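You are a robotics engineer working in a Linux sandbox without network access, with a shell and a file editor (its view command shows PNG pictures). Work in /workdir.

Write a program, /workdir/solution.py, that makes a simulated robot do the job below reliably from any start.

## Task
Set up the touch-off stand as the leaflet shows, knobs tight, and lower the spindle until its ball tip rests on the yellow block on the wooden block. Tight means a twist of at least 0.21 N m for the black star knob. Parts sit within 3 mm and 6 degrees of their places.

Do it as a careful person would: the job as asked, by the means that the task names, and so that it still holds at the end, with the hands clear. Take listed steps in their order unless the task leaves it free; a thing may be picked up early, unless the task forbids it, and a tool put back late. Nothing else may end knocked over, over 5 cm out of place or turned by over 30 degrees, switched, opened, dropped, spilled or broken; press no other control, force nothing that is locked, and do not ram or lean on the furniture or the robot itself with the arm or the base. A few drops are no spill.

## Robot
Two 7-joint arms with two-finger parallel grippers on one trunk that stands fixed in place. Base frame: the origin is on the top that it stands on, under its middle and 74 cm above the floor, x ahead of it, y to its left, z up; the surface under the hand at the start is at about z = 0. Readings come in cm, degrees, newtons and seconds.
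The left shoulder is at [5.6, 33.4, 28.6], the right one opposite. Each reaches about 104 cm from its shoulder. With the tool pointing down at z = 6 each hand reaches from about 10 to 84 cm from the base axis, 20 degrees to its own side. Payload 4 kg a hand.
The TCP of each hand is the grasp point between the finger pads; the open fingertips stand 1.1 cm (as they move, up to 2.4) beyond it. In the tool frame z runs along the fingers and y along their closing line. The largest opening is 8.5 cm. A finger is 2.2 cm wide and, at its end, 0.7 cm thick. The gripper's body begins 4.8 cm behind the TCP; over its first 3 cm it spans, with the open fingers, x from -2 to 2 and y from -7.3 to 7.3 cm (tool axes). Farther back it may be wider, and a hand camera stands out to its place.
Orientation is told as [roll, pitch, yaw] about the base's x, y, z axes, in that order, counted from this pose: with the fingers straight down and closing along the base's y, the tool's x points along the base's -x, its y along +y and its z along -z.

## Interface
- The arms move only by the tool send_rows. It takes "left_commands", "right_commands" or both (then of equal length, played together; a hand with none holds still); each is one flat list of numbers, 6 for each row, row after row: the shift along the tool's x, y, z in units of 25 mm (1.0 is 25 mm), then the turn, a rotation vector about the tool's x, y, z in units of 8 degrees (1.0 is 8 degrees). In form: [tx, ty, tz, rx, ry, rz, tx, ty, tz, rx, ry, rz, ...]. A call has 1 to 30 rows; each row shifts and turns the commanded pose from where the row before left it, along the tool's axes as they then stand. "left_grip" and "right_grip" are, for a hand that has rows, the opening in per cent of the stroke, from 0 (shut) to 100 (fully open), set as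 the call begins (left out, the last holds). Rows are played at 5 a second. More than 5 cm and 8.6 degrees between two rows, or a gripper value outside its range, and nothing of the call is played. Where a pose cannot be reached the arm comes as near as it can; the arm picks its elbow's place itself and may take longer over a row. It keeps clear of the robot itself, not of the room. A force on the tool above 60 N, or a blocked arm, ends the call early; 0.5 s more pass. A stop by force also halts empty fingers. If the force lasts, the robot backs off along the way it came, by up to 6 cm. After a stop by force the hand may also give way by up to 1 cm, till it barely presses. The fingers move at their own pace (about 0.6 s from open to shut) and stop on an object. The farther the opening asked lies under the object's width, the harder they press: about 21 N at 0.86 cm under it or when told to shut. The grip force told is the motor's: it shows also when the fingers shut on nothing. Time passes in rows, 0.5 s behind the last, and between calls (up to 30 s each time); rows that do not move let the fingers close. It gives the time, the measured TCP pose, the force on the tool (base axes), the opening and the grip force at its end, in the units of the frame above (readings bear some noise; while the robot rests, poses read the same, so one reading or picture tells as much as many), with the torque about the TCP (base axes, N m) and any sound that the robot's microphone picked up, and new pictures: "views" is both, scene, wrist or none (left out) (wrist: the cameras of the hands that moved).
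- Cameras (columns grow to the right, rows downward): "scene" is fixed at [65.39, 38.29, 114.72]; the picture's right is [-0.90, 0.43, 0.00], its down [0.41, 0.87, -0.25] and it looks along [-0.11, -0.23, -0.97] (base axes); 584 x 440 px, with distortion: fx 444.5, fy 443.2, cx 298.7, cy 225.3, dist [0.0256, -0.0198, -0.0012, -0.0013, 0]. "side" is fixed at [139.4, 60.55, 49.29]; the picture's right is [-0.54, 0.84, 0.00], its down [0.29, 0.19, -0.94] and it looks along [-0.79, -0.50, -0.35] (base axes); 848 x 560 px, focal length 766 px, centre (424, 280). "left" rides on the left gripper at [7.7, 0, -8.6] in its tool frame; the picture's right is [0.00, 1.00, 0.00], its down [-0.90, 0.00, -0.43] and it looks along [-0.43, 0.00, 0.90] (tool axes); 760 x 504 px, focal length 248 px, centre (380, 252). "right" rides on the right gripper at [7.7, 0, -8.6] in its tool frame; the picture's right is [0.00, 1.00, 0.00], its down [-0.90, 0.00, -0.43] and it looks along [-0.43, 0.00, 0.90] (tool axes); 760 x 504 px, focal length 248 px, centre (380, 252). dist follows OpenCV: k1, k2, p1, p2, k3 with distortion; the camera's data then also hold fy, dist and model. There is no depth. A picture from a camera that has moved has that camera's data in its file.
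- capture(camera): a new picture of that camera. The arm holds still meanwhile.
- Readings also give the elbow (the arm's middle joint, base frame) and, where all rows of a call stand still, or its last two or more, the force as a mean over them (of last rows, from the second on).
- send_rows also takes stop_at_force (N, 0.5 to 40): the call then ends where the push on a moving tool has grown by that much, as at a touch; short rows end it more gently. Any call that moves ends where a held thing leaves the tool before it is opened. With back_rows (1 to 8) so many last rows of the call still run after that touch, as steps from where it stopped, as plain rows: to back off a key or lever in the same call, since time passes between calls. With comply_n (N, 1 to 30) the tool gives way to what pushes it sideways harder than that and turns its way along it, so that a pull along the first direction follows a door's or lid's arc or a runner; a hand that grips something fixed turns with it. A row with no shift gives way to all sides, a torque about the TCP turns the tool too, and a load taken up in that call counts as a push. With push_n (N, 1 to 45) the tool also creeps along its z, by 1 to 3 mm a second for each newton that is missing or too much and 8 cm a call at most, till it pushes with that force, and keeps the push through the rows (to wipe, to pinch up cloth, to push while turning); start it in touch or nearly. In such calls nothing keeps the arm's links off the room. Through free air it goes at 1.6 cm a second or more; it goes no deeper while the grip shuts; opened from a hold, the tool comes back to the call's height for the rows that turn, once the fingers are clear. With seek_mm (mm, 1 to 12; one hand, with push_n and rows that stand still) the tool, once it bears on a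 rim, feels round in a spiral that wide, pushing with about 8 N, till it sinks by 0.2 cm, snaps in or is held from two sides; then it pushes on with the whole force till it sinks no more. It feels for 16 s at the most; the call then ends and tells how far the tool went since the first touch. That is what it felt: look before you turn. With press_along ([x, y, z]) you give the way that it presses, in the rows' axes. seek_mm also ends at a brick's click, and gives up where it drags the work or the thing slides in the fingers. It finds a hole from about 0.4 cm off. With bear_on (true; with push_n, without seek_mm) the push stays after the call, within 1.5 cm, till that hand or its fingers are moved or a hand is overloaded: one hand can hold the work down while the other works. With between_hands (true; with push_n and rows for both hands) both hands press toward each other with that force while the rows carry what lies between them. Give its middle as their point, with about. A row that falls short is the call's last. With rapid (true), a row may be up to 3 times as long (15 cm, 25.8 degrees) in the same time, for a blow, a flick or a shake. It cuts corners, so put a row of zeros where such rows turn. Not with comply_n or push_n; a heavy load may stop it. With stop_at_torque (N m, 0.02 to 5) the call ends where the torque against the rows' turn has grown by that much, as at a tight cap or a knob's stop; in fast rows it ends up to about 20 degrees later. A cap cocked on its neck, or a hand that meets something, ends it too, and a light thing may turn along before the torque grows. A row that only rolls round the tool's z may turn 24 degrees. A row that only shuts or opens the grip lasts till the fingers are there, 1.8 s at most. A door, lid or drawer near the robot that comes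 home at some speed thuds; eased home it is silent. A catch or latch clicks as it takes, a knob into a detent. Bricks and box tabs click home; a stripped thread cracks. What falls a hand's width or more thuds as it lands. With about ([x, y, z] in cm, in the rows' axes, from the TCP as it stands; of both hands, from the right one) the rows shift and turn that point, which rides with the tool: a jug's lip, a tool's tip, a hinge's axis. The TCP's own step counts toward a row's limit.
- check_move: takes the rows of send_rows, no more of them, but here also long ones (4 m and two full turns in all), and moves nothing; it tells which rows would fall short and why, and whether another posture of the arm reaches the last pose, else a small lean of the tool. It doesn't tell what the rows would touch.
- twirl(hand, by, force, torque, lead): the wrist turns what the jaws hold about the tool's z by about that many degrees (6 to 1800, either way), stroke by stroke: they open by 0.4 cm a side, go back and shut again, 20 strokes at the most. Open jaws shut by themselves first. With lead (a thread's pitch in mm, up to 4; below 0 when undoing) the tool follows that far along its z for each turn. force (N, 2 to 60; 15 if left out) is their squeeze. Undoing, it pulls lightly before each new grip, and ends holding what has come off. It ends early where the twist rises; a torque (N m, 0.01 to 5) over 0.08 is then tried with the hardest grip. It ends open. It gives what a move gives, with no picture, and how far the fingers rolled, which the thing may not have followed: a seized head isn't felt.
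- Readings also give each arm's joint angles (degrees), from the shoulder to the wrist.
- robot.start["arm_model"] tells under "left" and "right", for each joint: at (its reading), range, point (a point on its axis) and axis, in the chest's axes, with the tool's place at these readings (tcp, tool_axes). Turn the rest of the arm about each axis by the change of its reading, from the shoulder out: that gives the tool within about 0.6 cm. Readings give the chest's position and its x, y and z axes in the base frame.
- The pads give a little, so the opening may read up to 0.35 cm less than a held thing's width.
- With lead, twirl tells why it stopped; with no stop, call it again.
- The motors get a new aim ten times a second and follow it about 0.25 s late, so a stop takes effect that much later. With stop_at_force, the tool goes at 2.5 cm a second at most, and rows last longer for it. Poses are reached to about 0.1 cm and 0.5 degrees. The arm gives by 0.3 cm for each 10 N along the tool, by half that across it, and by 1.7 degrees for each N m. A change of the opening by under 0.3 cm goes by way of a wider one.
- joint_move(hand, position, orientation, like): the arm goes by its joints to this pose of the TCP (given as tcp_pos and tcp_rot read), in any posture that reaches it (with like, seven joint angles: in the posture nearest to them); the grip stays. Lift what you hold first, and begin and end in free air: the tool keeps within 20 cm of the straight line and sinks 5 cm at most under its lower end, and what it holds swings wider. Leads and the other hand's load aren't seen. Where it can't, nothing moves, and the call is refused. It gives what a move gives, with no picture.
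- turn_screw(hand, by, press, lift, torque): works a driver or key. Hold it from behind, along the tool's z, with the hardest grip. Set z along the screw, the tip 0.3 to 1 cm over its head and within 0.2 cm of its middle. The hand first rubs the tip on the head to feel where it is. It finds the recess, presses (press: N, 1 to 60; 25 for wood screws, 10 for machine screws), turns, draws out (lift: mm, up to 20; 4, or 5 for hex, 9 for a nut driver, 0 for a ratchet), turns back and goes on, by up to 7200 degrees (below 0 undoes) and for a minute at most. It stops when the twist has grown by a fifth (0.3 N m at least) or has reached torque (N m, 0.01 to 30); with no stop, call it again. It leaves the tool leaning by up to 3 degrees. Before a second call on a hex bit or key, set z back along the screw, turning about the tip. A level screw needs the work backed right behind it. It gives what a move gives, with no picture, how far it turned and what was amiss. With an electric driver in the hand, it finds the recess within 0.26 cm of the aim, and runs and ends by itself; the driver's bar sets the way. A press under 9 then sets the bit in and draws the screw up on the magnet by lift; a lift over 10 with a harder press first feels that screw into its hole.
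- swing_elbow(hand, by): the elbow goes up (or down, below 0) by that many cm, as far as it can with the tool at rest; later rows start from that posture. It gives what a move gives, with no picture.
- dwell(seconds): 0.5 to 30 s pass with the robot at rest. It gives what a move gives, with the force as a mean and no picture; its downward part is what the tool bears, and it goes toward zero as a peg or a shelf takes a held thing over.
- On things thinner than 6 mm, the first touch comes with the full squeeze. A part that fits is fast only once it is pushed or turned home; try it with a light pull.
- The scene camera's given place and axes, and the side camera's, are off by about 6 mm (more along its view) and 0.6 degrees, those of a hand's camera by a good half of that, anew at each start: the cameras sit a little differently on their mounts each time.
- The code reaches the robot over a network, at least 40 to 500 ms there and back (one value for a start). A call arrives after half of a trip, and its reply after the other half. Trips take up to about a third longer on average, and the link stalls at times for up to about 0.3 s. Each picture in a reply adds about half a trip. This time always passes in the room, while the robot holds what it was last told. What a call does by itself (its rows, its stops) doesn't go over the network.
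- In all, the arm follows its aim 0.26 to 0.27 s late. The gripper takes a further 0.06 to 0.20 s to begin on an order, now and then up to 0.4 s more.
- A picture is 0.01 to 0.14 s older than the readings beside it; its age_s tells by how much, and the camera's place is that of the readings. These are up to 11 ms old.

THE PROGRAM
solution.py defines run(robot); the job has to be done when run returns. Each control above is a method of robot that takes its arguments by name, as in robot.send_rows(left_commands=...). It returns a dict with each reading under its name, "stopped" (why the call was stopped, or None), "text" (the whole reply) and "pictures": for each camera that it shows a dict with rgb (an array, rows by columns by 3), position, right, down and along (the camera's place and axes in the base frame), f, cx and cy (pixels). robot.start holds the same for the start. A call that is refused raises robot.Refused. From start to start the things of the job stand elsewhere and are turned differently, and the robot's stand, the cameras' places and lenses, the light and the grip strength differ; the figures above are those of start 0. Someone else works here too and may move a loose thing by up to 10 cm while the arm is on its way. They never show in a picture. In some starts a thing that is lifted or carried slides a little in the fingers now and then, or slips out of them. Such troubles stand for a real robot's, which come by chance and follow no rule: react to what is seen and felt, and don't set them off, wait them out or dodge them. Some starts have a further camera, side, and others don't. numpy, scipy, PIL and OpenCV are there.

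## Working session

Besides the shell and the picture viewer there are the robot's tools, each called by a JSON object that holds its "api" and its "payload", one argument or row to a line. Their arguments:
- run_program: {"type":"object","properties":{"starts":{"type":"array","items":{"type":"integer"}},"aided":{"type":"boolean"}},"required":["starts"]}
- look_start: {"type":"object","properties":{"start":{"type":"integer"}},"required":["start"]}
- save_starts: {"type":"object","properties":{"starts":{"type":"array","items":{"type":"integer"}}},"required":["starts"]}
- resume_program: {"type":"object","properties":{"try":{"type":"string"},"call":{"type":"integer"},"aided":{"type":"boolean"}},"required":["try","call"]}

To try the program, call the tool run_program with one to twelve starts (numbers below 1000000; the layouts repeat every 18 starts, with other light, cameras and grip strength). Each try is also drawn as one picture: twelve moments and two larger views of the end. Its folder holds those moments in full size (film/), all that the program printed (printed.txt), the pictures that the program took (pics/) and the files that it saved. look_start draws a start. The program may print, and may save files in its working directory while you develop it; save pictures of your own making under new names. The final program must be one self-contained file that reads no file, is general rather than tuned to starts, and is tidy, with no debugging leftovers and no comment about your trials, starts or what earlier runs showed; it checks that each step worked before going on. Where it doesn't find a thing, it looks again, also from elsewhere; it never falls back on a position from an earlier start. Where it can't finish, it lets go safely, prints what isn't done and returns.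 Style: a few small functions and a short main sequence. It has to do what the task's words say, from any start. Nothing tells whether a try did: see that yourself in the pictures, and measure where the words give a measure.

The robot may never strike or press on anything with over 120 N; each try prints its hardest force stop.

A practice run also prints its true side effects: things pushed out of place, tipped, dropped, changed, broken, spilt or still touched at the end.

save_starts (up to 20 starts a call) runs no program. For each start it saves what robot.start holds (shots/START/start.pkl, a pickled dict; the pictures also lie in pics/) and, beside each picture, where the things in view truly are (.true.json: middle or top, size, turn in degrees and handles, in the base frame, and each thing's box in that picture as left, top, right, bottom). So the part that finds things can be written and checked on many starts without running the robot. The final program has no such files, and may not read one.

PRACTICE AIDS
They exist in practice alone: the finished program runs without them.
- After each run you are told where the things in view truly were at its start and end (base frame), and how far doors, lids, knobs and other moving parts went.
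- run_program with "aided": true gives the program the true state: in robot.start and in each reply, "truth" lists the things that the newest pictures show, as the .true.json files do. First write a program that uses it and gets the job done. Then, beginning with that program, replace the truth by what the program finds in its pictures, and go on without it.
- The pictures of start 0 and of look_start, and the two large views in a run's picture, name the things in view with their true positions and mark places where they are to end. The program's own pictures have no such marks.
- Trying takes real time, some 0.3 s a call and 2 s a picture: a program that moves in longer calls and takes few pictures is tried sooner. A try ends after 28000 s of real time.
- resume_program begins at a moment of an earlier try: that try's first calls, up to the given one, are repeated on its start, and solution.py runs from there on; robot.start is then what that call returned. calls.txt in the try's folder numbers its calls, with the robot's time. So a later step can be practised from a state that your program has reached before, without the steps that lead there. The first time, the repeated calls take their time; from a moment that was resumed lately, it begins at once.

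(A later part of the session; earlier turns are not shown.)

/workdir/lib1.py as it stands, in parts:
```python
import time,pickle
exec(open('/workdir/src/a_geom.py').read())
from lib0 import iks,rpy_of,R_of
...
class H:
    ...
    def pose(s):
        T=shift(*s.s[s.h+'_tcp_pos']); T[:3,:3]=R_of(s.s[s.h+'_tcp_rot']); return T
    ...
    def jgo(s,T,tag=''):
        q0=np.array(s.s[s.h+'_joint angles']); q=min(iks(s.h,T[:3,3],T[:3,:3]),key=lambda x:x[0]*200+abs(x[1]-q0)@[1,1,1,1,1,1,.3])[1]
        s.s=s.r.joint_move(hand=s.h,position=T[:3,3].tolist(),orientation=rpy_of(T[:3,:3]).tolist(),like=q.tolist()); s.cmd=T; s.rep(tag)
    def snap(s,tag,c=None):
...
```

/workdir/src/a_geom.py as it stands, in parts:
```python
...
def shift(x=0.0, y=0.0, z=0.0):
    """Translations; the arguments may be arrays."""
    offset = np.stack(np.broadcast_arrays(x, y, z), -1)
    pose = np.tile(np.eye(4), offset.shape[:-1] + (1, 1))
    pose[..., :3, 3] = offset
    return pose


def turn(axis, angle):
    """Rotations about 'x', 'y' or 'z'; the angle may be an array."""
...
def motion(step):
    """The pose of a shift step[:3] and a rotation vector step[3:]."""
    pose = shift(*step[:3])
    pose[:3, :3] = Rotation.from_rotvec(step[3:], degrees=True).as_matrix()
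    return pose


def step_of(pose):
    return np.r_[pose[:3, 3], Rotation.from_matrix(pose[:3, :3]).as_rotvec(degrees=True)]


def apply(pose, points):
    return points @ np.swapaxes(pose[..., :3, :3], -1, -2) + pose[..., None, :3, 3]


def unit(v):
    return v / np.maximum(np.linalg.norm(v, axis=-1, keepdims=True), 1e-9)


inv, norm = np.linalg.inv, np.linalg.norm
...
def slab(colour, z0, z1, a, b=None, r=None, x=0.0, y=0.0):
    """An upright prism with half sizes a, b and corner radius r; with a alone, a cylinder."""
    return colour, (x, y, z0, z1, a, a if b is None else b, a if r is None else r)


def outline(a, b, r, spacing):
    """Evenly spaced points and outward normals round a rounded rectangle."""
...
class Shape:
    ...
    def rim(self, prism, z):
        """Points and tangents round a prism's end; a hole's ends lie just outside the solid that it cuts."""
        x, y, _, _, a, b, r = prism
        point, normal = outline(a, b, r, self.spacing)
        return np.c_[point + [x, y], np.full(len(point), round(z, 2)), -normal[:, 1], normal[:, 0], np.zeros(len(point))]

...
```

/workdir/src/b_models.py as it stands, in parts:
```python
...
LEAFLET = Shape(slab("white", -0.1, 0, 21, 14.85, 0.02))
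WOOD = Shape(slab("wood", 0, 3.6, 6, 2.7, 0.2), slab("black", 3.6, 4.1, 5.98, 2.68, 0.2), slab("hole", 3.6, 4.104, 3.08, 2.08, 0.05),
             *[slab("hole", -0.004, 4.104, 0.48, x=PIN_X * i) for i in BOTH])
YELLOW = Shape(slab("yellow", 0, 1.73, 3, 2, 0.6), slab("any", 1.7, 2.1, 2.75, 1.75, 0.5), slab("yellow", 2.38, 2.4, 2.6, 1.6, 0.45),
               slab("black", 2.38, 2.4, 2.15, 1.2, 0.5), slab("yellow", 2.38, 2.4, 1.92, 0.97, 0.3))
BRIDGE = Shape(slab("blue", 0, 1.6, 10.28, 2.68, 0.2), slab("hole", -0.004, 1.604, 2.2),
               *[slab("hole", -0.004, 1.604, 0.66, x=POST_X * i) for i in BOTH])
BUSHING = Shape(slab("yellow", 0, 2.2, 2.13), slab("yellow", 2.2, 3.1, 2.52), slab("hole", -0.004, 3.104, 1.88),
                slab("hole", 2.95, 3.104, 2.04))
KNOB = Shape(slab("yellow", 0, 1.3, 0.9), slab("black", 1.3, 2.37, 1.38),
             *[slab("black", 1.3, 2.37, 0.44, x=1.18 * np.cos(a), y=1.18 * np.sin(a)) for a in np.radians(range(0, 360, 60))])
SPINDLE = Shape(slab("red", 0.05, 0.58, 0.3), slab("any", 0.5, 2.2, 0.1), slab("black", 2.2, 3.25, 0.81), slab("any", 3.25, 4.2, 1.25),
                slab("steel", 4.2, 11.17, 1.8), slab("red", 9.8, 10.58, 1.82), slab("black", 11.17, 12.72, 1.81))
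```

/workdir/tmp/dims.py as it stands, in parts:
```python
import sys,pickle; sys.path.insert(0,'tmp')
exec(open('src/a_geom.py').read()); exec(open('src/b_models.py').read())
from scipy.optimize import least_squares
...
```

```bash
cd /workdir; python3 - <<'E'
s=open('src/a_geom.py').read()
s=s.replace('''        """Points and tangents round a prism's end; a hole's ends lie just outside the solid that it cuts."""''','''        """Points and tangents round a prism's end, or round a hole's mouth."""''')
s=s.replace("np.full(len(point), round(z, 2))","np.full(len(point), z)").replace("        point, normal = outline(a, b, r, self.spacing)\n","        z = np.clip(z, self.low[2], self.high[2])\n        point, normal = outline(a, b, r, self.spacing)\n")
open('src/a_geom.py','w').write(s)
s=open('src/b_models.py').read()
s=s.replace("-0.004","-2").replace("8.004","10").replace("4.104","6").replace("1.604","4").replace("3.104","5").replace('slab("any", 1.7, 2.1, 2.75, 1.75, 0.5)','slab("any", 1.7, 2.39, 2.6, 1.6, 0.45)')
open('src/b_models.py','w').write(s)
E
cat > src/c_view.py <<'E'

# ---------------------------------------------------------------- seeing


class View:
    """A picture with its camera. Pixels that show the robot's balls (rows of x, y, z, radius) are left out."""

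    def __init__(self, picture, mount, balls):
        self.pose = np.eye(4)
        self.pose[:3] = np.transpose([picture[key] for key in ("right", "down", "along", "position")])
        self.pose = self.pose @ mount
        self.focal = np.array([picture["f"], picture.get("fy", picture["f"])])
        self.centre = np.array([picture["cx"], picture["cy"]]) - 0.5
        rgb = np.ascontiguousarray(picture["rgb"][..., :3], np.uint8)
        if "dist" in picture:
            lens = np.vstack([np.c_[np.diag(self.focal), self.centre], [0, 0, 1]])
            rgb = cv2.undistort(rgb, lens, np.array(picture["dist"], float))
        self.rgb = cv2.GaussianBlur(rgb.astype(np.float32), (0, 0), 0.6)
        self.clear = cv2.copyMakeBorder(np.ones_like(rgb[4:-4, 4:-4, 0]), 4, 4, 4, 4, cv2.BORDER_CONSTANT)
        ring = outline(1, 1, 1, 0.5)[0]
        for *centre, radius in balls:
            ray = unit(centre - self.pose[:3, 3])
            across = unit(np.cross(ray, self.pose[:3, 0] + 0.01))
            self.cover(self.clear, centre + (radius * 1.1 + 0.15) * ring @ [across, np.cross(ray, across)])

    def cover(self, mask, points):
        """Blank the outline of these points in a mask."""
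        points = points[apply(inv(self.pose), points)[:, 2] > 1]
        if len(points) > 2:
            cv2.fillConvexPoly(mask, cv2.convexHull(self.project(points).round().astype(np.int32)), 0)

    def project(self, points, mount=np.eye(4)):
        seen = apply(inv(self.pose @ mount), points)
        return np.where(seen[..., 2:] > 0.5, seen[..., :2] / np.maximum(seen[..., 2:], 0.5) * self.focal + self.centre, -99)

    def pixels(self, points):
        """Row and column of each point; those outside the picture fall on its blanked border."""
        at = np.clip(self.project(points) + 0.5, 0, np.array(self.clear.shape[::-1]) - 1).astype(int)
        return at[..., 1], at[..., 0]

    def scale(self, point):
        """Pixels to a cm at this point."""
        return self.focal[0] / norm(point - self.pose[:3, 3])

    def match(self, shape, pose, mount, reach):
        """Edge points of the shape, the nearest strong edge within reach (cm) across each, and that direction."""
        edges = shape.edges((inv(pose) @ self.pose @ mount)[:3, 3])
        at = self.project(apply(pose, edges[:, :3]), mount)
        across = unit(self.project(apply(pose, edges[:, :3] + 0.02 * edges[:, 3:]), mount) - at)[:, ::-1] * [1, -1]
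        reach = max(1.6, reach * self.scale(pose[:3, 3]))
        steps = np.arange(-reach - 1, reach + 1.01, 1 / 3)
        line = (at[:, None] + across[:, None] * steps[:, None]).astype(np.float32)
        shown = cv2.remap(self.clear, line, None, cv2.INTER_NEAREST).all(1)
        colours = cv2.remap(self.rgb, line, None, cv2.INTER_CUBIC)
        slope = norm(colours[:, 4:] - colours[:, :-4], axis=2)
        before, here, after = slope[:, :-2], slope[:, 1:-1], slope[:, 2:]
        merit = here * (here > before) * (here >= after) * (here > 5) * np.exp(-(steps[3:-3] / reach) ** 2)
        offset = steps[3:-3] + (before - after) / np.minimum(6 * (before - 2 * here + after), -1e-6)
        offset = offset[np.arange(len(at)), merit.argmax(1)]
        good = shown & (merit.max(1) > 0)
        return edges[good, :3], (at + across * offset[:, None])[good], across[good], reach, shown.sum()


def fit(shape, pose, views, slack, axes=np.eye(4), mount_slack=(0,) * 6, start=0.6):
    """Fit a pose, and perhaps the camera's mount, to the edges in the views.

    slack says how far the shape may shift along and turn about the axes. Returns the pose, the change of the mount
    and the share of the edges that were met."""
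    pivot = shift(*apply(pose, shape.middle[None])[0]) @ motion(np.r_[0, 0, 0, step_of(axes)[3:]])
    slack, x = np.r_[slack, mount_slack], np.zeros(12)
    free = np.flatnonzero(slack)

    def placed(x):
        return pivot @ motion(x[:6] * slack[:6]) @ inv(pivot) @ pose, motion(x[6:] * slack[6:])

    def misses(x):
        body, mount = placed(x)
        return np.concatenate([((view.project(apply(body, points), mount) - at) * across).sum(1)
                               for view, (points, at, across, _, _) in zip(views, matches)])

    for reach in np.geomspace(start, 0.08, 7):
        matches = [view.match(shape, *placed(x), reach) for view in views]
        width = np.concatenate([np.full(len(m[0]), m[3] / 3) for m in matches])
        for _ in range(3):
            miss = misses(x)
            rate = np.transpose([(misses(x + 1e-4 * np.eye(12)[k]) - miss) / 1e-4 for k in free])
            weight = 0.05 / (width ** 2 + miss ** 2)
            x[free] -= np.linalg.solve(rate.T * weight @ rate + np.eye(len(free)), rate.T @ (weight * miss) + x[free])
    return *placed(x), (abs(misses(x)) < 0.8).sum() / (sum(m[4] for m in matches) + 10)
E
cat > tmp/dev.py <<'E'
import pickle,json,glob,sys,time
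for f in sorted(glob.glob('/workdir/src/[a-c]*.py')): exec(compile(open(f).read(),f,'exec'))
np.set_printoptions(precision=2,suppress=True,linewidth=170)
SHAPES={'wood':WOOD,'yellow':YELLOW,'bridge':BRIDGE,'bushing':BUSHING,'knob':KNOB,'spindle':SPINDLE,'leaflet':LEAFLET}
def key(t):
    for k in SHAPES:
        if k in t['name']: return k
def true_pose(t):
    k=key(t); sh=SHAPES[k]
    if k=='leaflet': return shift(*t['centre'])@turn('z',t['yaw'])@shift(y=-2.9)@turn('x',63)
    return shift(*t['centre'])@turn('z',t['yaw'])@turn('x',t['tilt'])@shift(z=-t['size'][2]/2)
def truth(i):
    d={}
    for f in glob.glob(f'/workdir/shots/{i}/pics/*.true.json'):
        for t in json.load(open(f))['things']: d[(t['name'],tuple(t['centre']))]=t
    return [d[k] for k in sorted(d)]
def start(i): return pickle.load(open(f'/workdir/shots/{i}/start.pkl','rb'))
STARTS=list(range(36))+[44,62]
def draw(im,v,sh,T,col=(0,255,0),k=1):
    E=sh.edges((inv(T)@v.pose)[:3,3])
    for p in v.project(apply(T,E[:,:3])): cv2.circle(im,tuple(((p+.5)*k).astype(int)),0 if k<3 else 1,col,-1)
E
cat > tmp/t1.py <<'E'
exec(open('tmp/dev.py').read())
out=[]
for i,c in ((0,'side'),(4,'side'),(8,'side'),(11,'side')):
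    v=View(start(i)['pictures'][c],np.eye(4),[]); im=v.rgb[:,:,::-1].astype(np.uint8).copy()
    for t in truth(i): draw(im,v,SHAPES[key(t)],true_pose(t))
    out.append(im[100:])
cv2.imwrite('tmp/a.png',np.vstack([np.hstack(out[:2]),np.hstack(out[2:])]))
E
python3 tmp/t1.py
```

```text
(no output)
```

View /workdir/tmp/a.png

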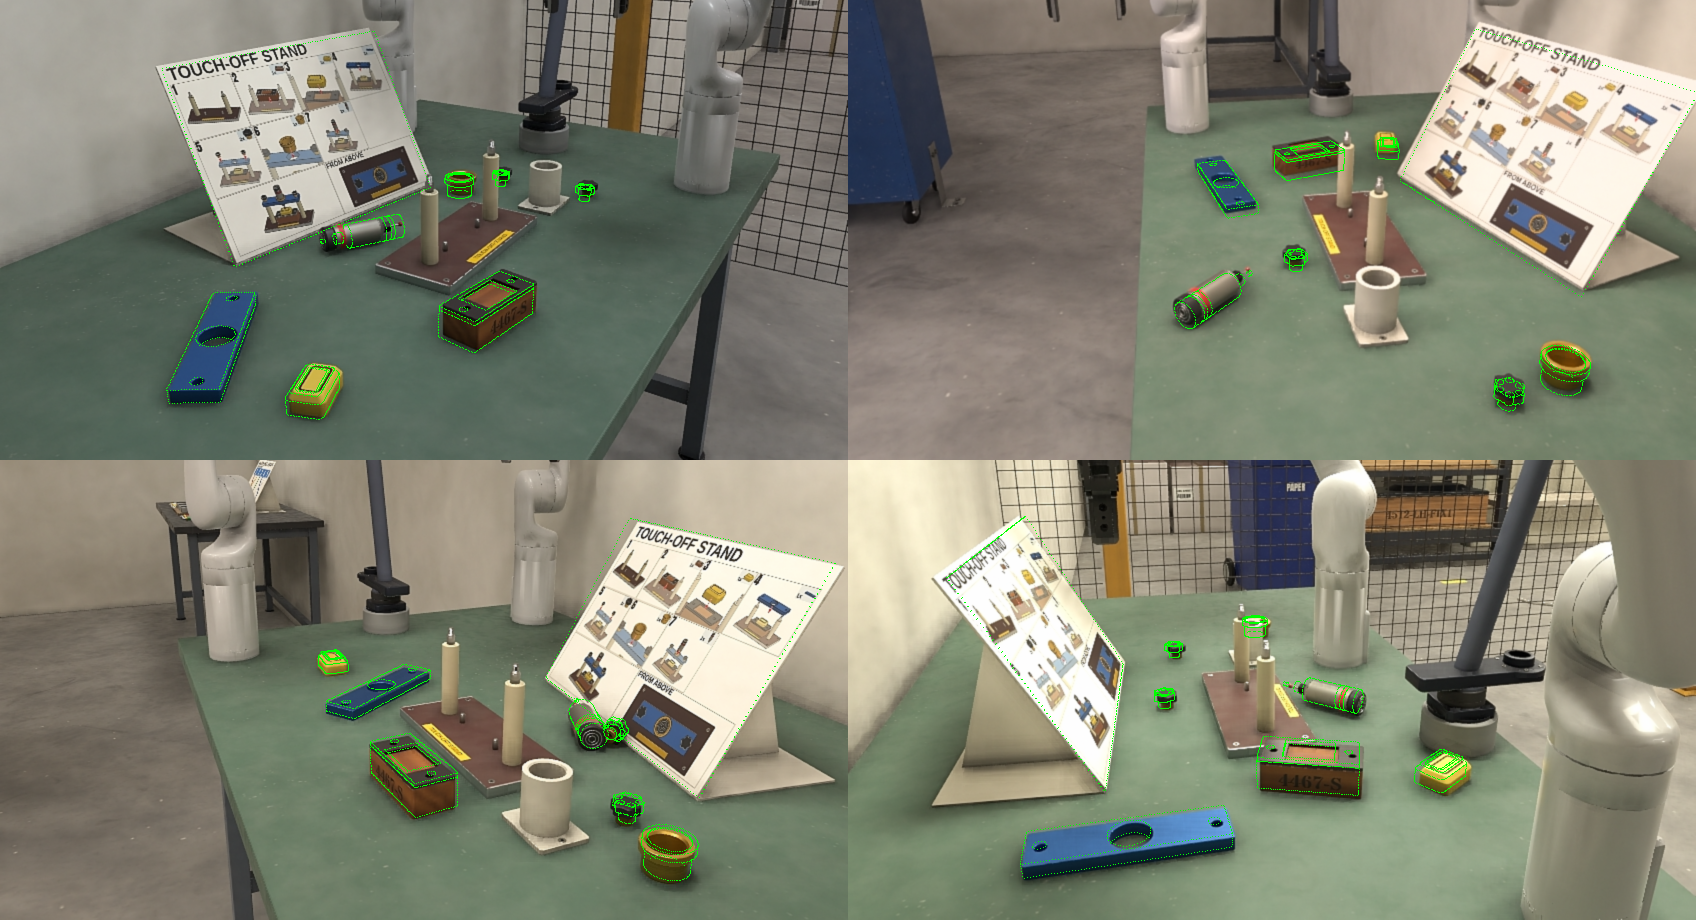

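```bash
cd /workdir; ls; ls src tmp runs; wc src/*.py
```

```text
__pycache__
lib0.py
lib1.py
pics
runs
shots
solution.py
src
start0
tmp
runs:
002_start0
003_start3
004_start3

src:
a_geom.py
b_models.py
c_view.py

tmp:
a.png
b.png
ba.py
dev.py
dims.py
kin.py
m0.png
m1.png
o0.png
o13.png
o2.png
o8.png
pole.py
q.py
r.py
r2.py
rect.py
t1.py
v.py
x3.npy
  132   843  6335 src/a_geom.py
   26   285  1996 src/b_models.py
   89   610  5029 src/c_view.py
  247  1738 13360 total
```

```bash
cd /workdir; cat src/a_geom.py src/b_models.py src/c_view.py; cat tmp/dev.py
```

```text
"""Set up the touch-off stand as its leaflet shows. Lengths are in cm, angles in degrees; a pose is a 4 x 4 matrix."""
import itertools
from dataclasses import dataclass, field

import cv2
import numpy as np
from scipy.spatial.transform import Rotation

# ---------------------------------------------------------------- poses


def shift(x=0.0, y=0.0, z=0.0):
    """Translations; the arguments may be arrays."""
    offset = np.stack(np.broadcast_arrays(x, y, z), -1)
    pose = np.tile(np.eye(4), offset.shape[:-1] + (1, 1))
    pose[..., :3, 3] = offset
    return pose


def turn(axis, angle):
    """Rotations about 'x', 'y' or 'z'; the angle may be an array."""
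    angle = np.radians(angle)
    i, j = {"x": (1, 2), "y": (2, 0), "z": (0, 1)}[axis]
    pose = np.tile(np.eye(4), np.shape(angle) + (1, 1))
    pose[..., i, i] = pose[..., j, j] = np.cos(angle)
    pose[..., j, i], pose[..., i, j] = np.sin(angle), -np.sin(angle)
    return pose


def motion(step):
    """The pose of a shift step[:3] and a rotation vector step[3:]."""
    pose = shift(*step[:3])
    pose[:3, :3] = Rotation.from_rotvec(step[3:], degrees=True).as_matrix()
    return pose


def step_of(pose):
    return np.r_[pose[:3, 3], Rotation.from_matrix(pose[:3, :3]).as_rotvec(degrees=True)]


def apply(pose, points):
    return points @ np.swapaxes(pose[..., :3, :3], -1, -2) + pose[..., None, :3, 3]


def unit(v):
    return v / np.maximum(np.linalg.norm(v, axis=-1, keepdims=True), 1e-9)


inv, norm = np.linalg.inv, np.linalg.norm

# ---------------------------------------------------------------- shapes


def slab(colour, z0, z1, a, b=None, r=None, x=0.0, y=0.0):
    """An upright prism with half sizes a, b and corner radius r; with a alone, a cylinder."""
    return colour, (x, y, z0, z1, a, a if b is None else b, a if r is None else r)


def outline(a, b, r, spacing):
    """Evenly spaced points and outward normals round a rounded rectangle."""
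    angle = np.radians(np.r_[np.arange(0.01, 360, 4.999), 360.01])
    normal = np.c_[np.cos(angle), np.sin(angle)]
    point = np.sign(normal) * [a - r, b - r] + r * normal
    run = np.r_[0, np.cumsum(norm(np.diff(point, axis=0), axis=1))]
    at = np.linspace(0, run[-1], max(8, int(run[-1] / spacing)), endpoint=False)
    point = np.c_[np.interp(at, run, point[:, 0]), np.interp(at, run, point[:, 1])]
    return point, unit(point - np.clip(point, [r - a, r - b], [a - r, b - r]))


class Shape:
    """A solid made of prisms, painted in their order. A 'hole' is cut out; an 'any' prism has no set look."""

    def __init__(self, *slabs):
        self.colours = np.array([colour for colour, _ in slabs])
        self.prisms = np.array([sizes for _, sizes in slabs], np.float32)
        self.hollow, self.painted = self.colours == "hole", ~np.isin(self.colours, ("hole", "any"))
        x, y, z0, z1, a, b, _ = self.prisms[~self.hollow].T
        self.low, self.high = np.min([x - a, y - b, z0], 1), np.max([x + a, y + b, z1], 1)
        self.middle, self.radius = (self.low + self.high) / 2, norm(self.high - self.low) / 2
        self.spacing = 0.1 + self.radius / 60
        self.rims = np.vstack([self.rim(prism, z) for prism in self.prisms[self.colours != "any"] for z in prism[2:4]])
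        self.rims = self.rims[abs(self.distance(self.rims[:, :3])) < 0.006]

    def distances(self, points):
        """Signed distance of points from each prism."""
        x, y, z0, z1, a, b, r = self.prisms.T
        px, py, pz = np.moveaxis(points.astype(np.float32), -1, 0)[..., None]
        dx, dy, dz = abs(px - x) - (a - r), abs(py - y) - (b - r), np.maximum(z0 - pz, pz - z1)
        side = np.sqrt(np.maximum(dx, 0) ** 2 + np.maximum(dy, 0) ** 2) + np.minimum(np.maximum(dx, dy), 0) - r
        return np.sqrt(np.maximum(side, 0) ** 2 + np.maximum(dz, 0) ** 2) + np.minimum(np.maximum(side, dz), 0)

    def distance(self, points):
        each = self.distances(points)
        return np.maximum(each[..., ~self.hollow].min(-1), -each[..., self.hollow].min(-1, initial=1e3))

    def rim(self, prism, z):
        """Points and tangents round a prism's end, or round a hole's mouth."""
        x, y, _, _, a, b, r = prism
        z = np.clip(z, self.low[2], self.high[2])
        point, normal = outline(a, b, r, self.spacing)
        return np.c_[point + [x, y], np.full(len(point), z), -normal[:, 1], normal[:, 0], np.zeros(len(point))]

    def edges(self, eye):
        """Points and tangents of the rims and side contours that can be seen from the eye."""
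        rows = [self.rims]
        for (x, y, z0, z1, a, b, r), side in itertools.product(self.prisms[self.painted], (-1, 1)):
            corner = np.zeros(2)
            for _ in range(2):
                ray = eye[:2] - [x, y] - corner
                angle = np.arctan2(ray[1], ray[0]) + side * np.arccos(min(1, r / norm(ray)))
                normal = np.array([np.cos(angle), np.sin(angle)])
                corner = np.sign(normal) * [a - r, b - r]
            heights = np.arange(z0 + self.spacing / 2, z1, self.spacing)
            rows.append(np.reshape([(*(corner + r * normal + [x, y]), z, 0, 0, 1) for z in heights], (-1, 6)))
        rows = np.vstack(rows)
        sight = rows[:, None, :3] + unit(eye - rows[:, None, :3]) * np.geomspace(0.1, self.radius, 16)[:, None]
        return rows[self.distance(sight).min(1) > -0.012]

    def cast(self, eyes, count=260):
        """Rays from each eye at and around the shape: a point on each, and its colour ('around' for a near miss)."""
        pad = 0.6 + self.radius / 12
        spread = np.arange(count)[:, None] * [0.8192, 0.6710, 0.5497] % 1
        aims = self.low - pad + spread * (self.high - self.low + 2 * pad)
        rays = unit(aims - eyes[:, None])
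        points, nearest = aims - rays * (((aims - self.middle) * rays).sum(-1, keepdims=True) + self.radius), np.inf
        for _ in range(22):
            gap = np.clip(self.distance(points), 0, self.radius)
            points, nearest = points + rays * gap[..., None], np.minimum(nearest, gap)
        touched = (self.distances(points) < 0.06) & ~self.hollow
        colours = self.colours[len(self.colours) - 1 - touched[..., ::-1].argmax(-1)]
        hit = nearest < 0.05
        return np.where(hit[..., None], points, aims), np.where(hit, colours, np.where(nearest > pad / 4, "around", "any"))


BOTH = (-1, 1)
PLATE_TOP, PIN_X, POST_X, POST_TOP = 1.4, 4.7, 8.8, 11.7
STAND = Shape(
    slab("plate", 0, PLATE_TOP, 13.5, 6, 0.2),
    slab("yellow", PLATE_TOP - 0.02, PLATE_TOP, 6.05, 0.7, 0.02, y=-4.95),
    *[slab("white", PLATE_TOP - 0.02, PLATE_TOP, 0.43, x=12.3 * i, y=4.8 * j) for i in BOTH for j in BOTH],
    *[slab("any", PLATE_TOP, PLATE_TOP + 1.3, 0.42, x=PIN_X * i) for i in BOTH],
    *[slab("cream", PLATE_TOP, POST_TOP, 1.2, x=POST_X * i) for i in BOTH],
    *[slab("steel", POST_TOP, POST_TOP + 1.2, 0.59, x=POST_X * i) for i in BOTH],
    *[slab("steel", POST_TOP, POST_TOP + 2.55, 0.35, x=POST_X * i) for i in BOTH])
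HOLDER = Shape(slab("white", 0, 0.6, 4.15, 3, 0.3), slab("cream", 0.6, 8, 2.65), slab("hole", 1, 10, 1.95))
LEAFLET = Shape(slab("white", -0.1, 0, 21, 14.85, 0.02))
WOOD = Shape(slab("wood", 0, 3.6, 6, 2.7, 0.2), slab("black", 3.6, 4.1, 5.98, 2.68, 0.2), slab("hole", 3.6, 6, 3.08, 2.08, 0.05),
             *[slab("hole", -2, 6, 0.48, x=PIN_X * i) for i in BOTH])
YELLOW = Shape(slab("yellow", 0, 1.73, 3, 2, 0.6), slab("any", 1.7, 2.39, 2.6, 1.6, 0.45), slab("yellow", 2.38, 2.4, 2.6, 1.6, 0.45),
               slab("black", 2.38, 2.4, 2.15, 1.2, 0.5), slab("yellow", 2.38, 2.4, 1.92, 0.97, 0.3))
BRIDGE = Shape(slab("blue", 0, 1.6, 10.28, 2.68, 0.2), slab("hole", -2, 4, 2.2),
               *[slab("hole", -2, 4, 0.66, x=POST_X * i) for i in BOTH])
BUSHING = Shape(slab("yellow", 0, 2.2, 2.13), slab("yellow", 2.2, 3.1, 2.52), slab("hole", -2, 5, 1.88),
                slab("hole", 2.95, 5, 2.04))
KNOB = Shape(slab("yellow", 0, 1.3, 0.9), slab("black", 1.3, 2.37, 1.38),
             *[slab("black", 1.3, 2.37, 0.44, x=1.18 * np.cos(a), y=1.18 * np.sin(a)) for a in np.radians(range(0, 360, 60))])
SPINDLE = Shape(slab("red", 0.05, 0.58, 0.3), slab("any", 0.5, 2.2, 0.1), slab("black", 2.2, 3.25, 0.81), slab("any", 3.25, 4.2, 1.25),
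                slab("steel", 4.2, 11.17, 1.8), slab("red", 9.8, 10.58, 1.82), slab("black", 11.17, 12.72, 1.81))

# ---------------------------------------------------------------- seeing


class View:
    """A picture with its camera. Pixels that show the robot's balls (rows of x, y, z, radius) are left out."""

    def __init__(self, picture, mount, balls):
        self.pose = np.eye(4)
        self.pose[:3] = np.transpose([picture[key] for key in ("right", "down", "along", "position")])
        self.pose = self.pose @ mount
        self.focal = np.array([picture["f"], picture.get("fy", picture["f"])])
        self.centre = np.array([picture["cx"], picture["cy"]]) - 0.5
        rgb = np.ascontiguousarray(picture["rgb"][..., :3], np.uint8)
        if "dist" in picture:
            lens = np.vstack([np.c_[np.diag(self.focal), self.centre], [0, 0, 1]])
            rgb = cv2.undistort(rgb, lens, np.array(picture["dist"], float))
        self.rgb = cv2.GaussianBlur(rgb.astype(np.float32), (0, 0), 0.6)
        self.clear = cv2.copyMakeBorder(np.ones_like(rgb[4:-4, 4:-4, 0]), 4, 4, 4, 4, cv2.BORDER_CONSTANT)
        ring = outline(1, 1, 1, 0.5)[0]
        for *centre, radius in balls:
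            ray = unit(centre - self.pose[:3, 3])
            across = unit(np.cross(ray, self.pose[:3, 0] + 0.01))
            self.cover(self.clear, centre + (radius * 1.1 + 0.15) * ring @ [across, np.cross(ray, across)])

    def cover(self, mask, points):
        """Blank the outline of these points in a mask."""
        points = points[apply(inv(self.pose), points)[:, 2] > 1]
        if len(points) > 2:
            cv2.fillConvexPoly(mask, cv2.convexHull(self.project(points).round().astype(np.int32)), 0)

    def project(self, points, mount=np.eye(4)):
        seen = apply(inv(self.pose @ mount), points)
        return np.where(seen[..., 2:] > 0.5, seen[..., :2] / np.maximum(seen[..., 2:], 0.5) * self.focal + self.centre, -99)

    def pixels(self, points):
        """Row and column of each point; those outside the picture fall on its blanked border."""
        at = np.clip(self.project(points) + 0.5, 0, np.array(self.clear.shape[::-1]) - 1).astype(int)
        return at[..., 1], at[..., 0]

    def scale(self, point):
        """Pixels to a cm at this point."""
        return self.focal[0] / norm(point - self.pose[:3, 3])

    def match(self, shape, pose, mount, reach):
        """Edge points of the shape, the nearest strong edge within reach (cm) across each, and that direction."""
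        edges = shape.edges((inv(pose) @ self.pose @ mount)[:3, 3])
        at = self.project(apply(pose, edges[:, :3]), mount)
        across = unit(self.project(apply(pose, edges[:, :3] + 0.02 * edges[:, 3:]), mount) - at)[:, ::-1] * [1, -1]
        reach = max(1.6, reach * self.scale(pose[:3, 3]))
        steps = np.arange(-reach - 1, reach + 1.01, 1 / 3)
        line = (at[:, None] + across[:, None] * steps[:, None]).astype(np.float32)
        shown = cv2.remap(self.clear, line, None, cv2.INTER_NEAREST).all(1)
        colours = cv2.remap(self.rgb, line, None, cv2.INTER_CUBIC)
        slope = norm(colours[:, 4:] - colours[:, :-4], axis=2)
        before, here, after = slope[:, :-2], slope[:, 1:-1], slope[:, 2:]
        merit = here * (here > before) * (here >= after) * (here > 5) * np.exp(-(steps[3:-3] / reach) ** 2)
        offset = steps[3:-3] + (before - after) / np.minimum(6 * (before - 2 * here + after), -1e-6)
        offset = offset[np.arange(len(at)), merit.argmax(1)]
        good = shown & (merit.max(1) > 0)
        return edges[good, :3], (at + across * offset[:, None])[good], across[good], reach, shown.sum()


def fit(shape, pose, views, slack, axes=np.eye(4), mount_slack=(0,) * 6, start=0.6):
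    """Fit a pose, and perhaps the camera's mount, to the edges in the views.

    slack says how far the shape may shift along and turn about the axes. Returns the pose, the change of the mount
    and the share of the edges that were met."""
    pivot = shift(*apply(pose, shape.middle[None])[0]) @ motion(np.r_[0, 0, 0, step_of(axes)[3:]])
    slack, x = np.r_[slack, mount_slack], np.zeros(12)
    free = np.flatnonzero(slack)

    def placed(x):
        return pivot @ motion(x[:6] * slack[:6]) @ inv(pivot) @ pose, motion(x[6:] * slack[6:])

    def misses(x):
        body, mount = placed(x)
        return np.concatenate([((view.project(apply(body, points), mount) - at) * across).sum(1)
                               for view, (points, at, across, _, _) in zip(views, matches)])

    for reach in np.geomspace(start, 0.08, 7):
        matches = [view.match(shape, *placed(x), reach) for view in views]
        width = np.concatenate([np.full(len(m[0]), m[3] / 3) for m in matches])
        for _ in range(3):
            miss = misses(x)
            rate = np.transpose([(misses(x + 1e-4 * np.eye(12)[k]) - miss) / 1e-4 for k in free])
            weight = 0.05 / (width ** 2 + miss ** 2)
            x[free] -= np.linalg.solve(rate.T * weight @ rate + np.eye(len(free)), rate.T @ (weight * miss) + x[free])
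    return *placed(x), (abs(misses(x)) < 0.8).sum() / (sum(m[4] for m in matches) + 10)
import pickle,json,glob,sys,time
for f in sorted(glob.glob('/workdir/src/[a-c]*.py')): exec(compile(open(f).read(),f,'exec'))
np.set_printoptions(precision=2,suppress=True,linewidth=170)
SHAPES={'wood':WOOD,'yellow':YELLOW,'bridge':BRIDGE,'bushing':BUSHING,'knob':KNOB,'spindle':SPINDLE,'leaflet':LEAFLET}
def key(t):
    for k in SHAPES:
        if k in t['name']: return k
def true_pose(t):
    k=key(t); sh=SHAPES[k]
    if k=='leaflet': return shift(*t['centre'])@turn('z',t['yaw'])@shift(y=-2.9)@turn('x',63)
    return shift(*t['centre'])@turn('z',t['yaw'])@turn('x',t['tilt'])@shift(z=-t['size'][2]/2)
def truth(i):
    d={}
    for f in glob.glob(f'/workdir/shots/{i}/pics/*.true.json'):
        for t in json.load(open(f))['things']: d[(t['name'],tuple(t['centre']))]=t
    return [d[k] for k in sorted(d)]
def start(i): return pickle.load(open(f'/workdir/shots/{i}/start.pkl','rb'))
STARTS=list(range(36))+[44,62]
def draw(im,v,sh,T,col=(0,255,0),k=1):
    E=sh.edges((inv(T)@v.pose)[:3,3])
    for p in v.project(apply(T,E[:,:3])): cv2.circle(im,tuple(((p+.5)*k).astype(int)),0 if k<3 else 1,col,-1)
```

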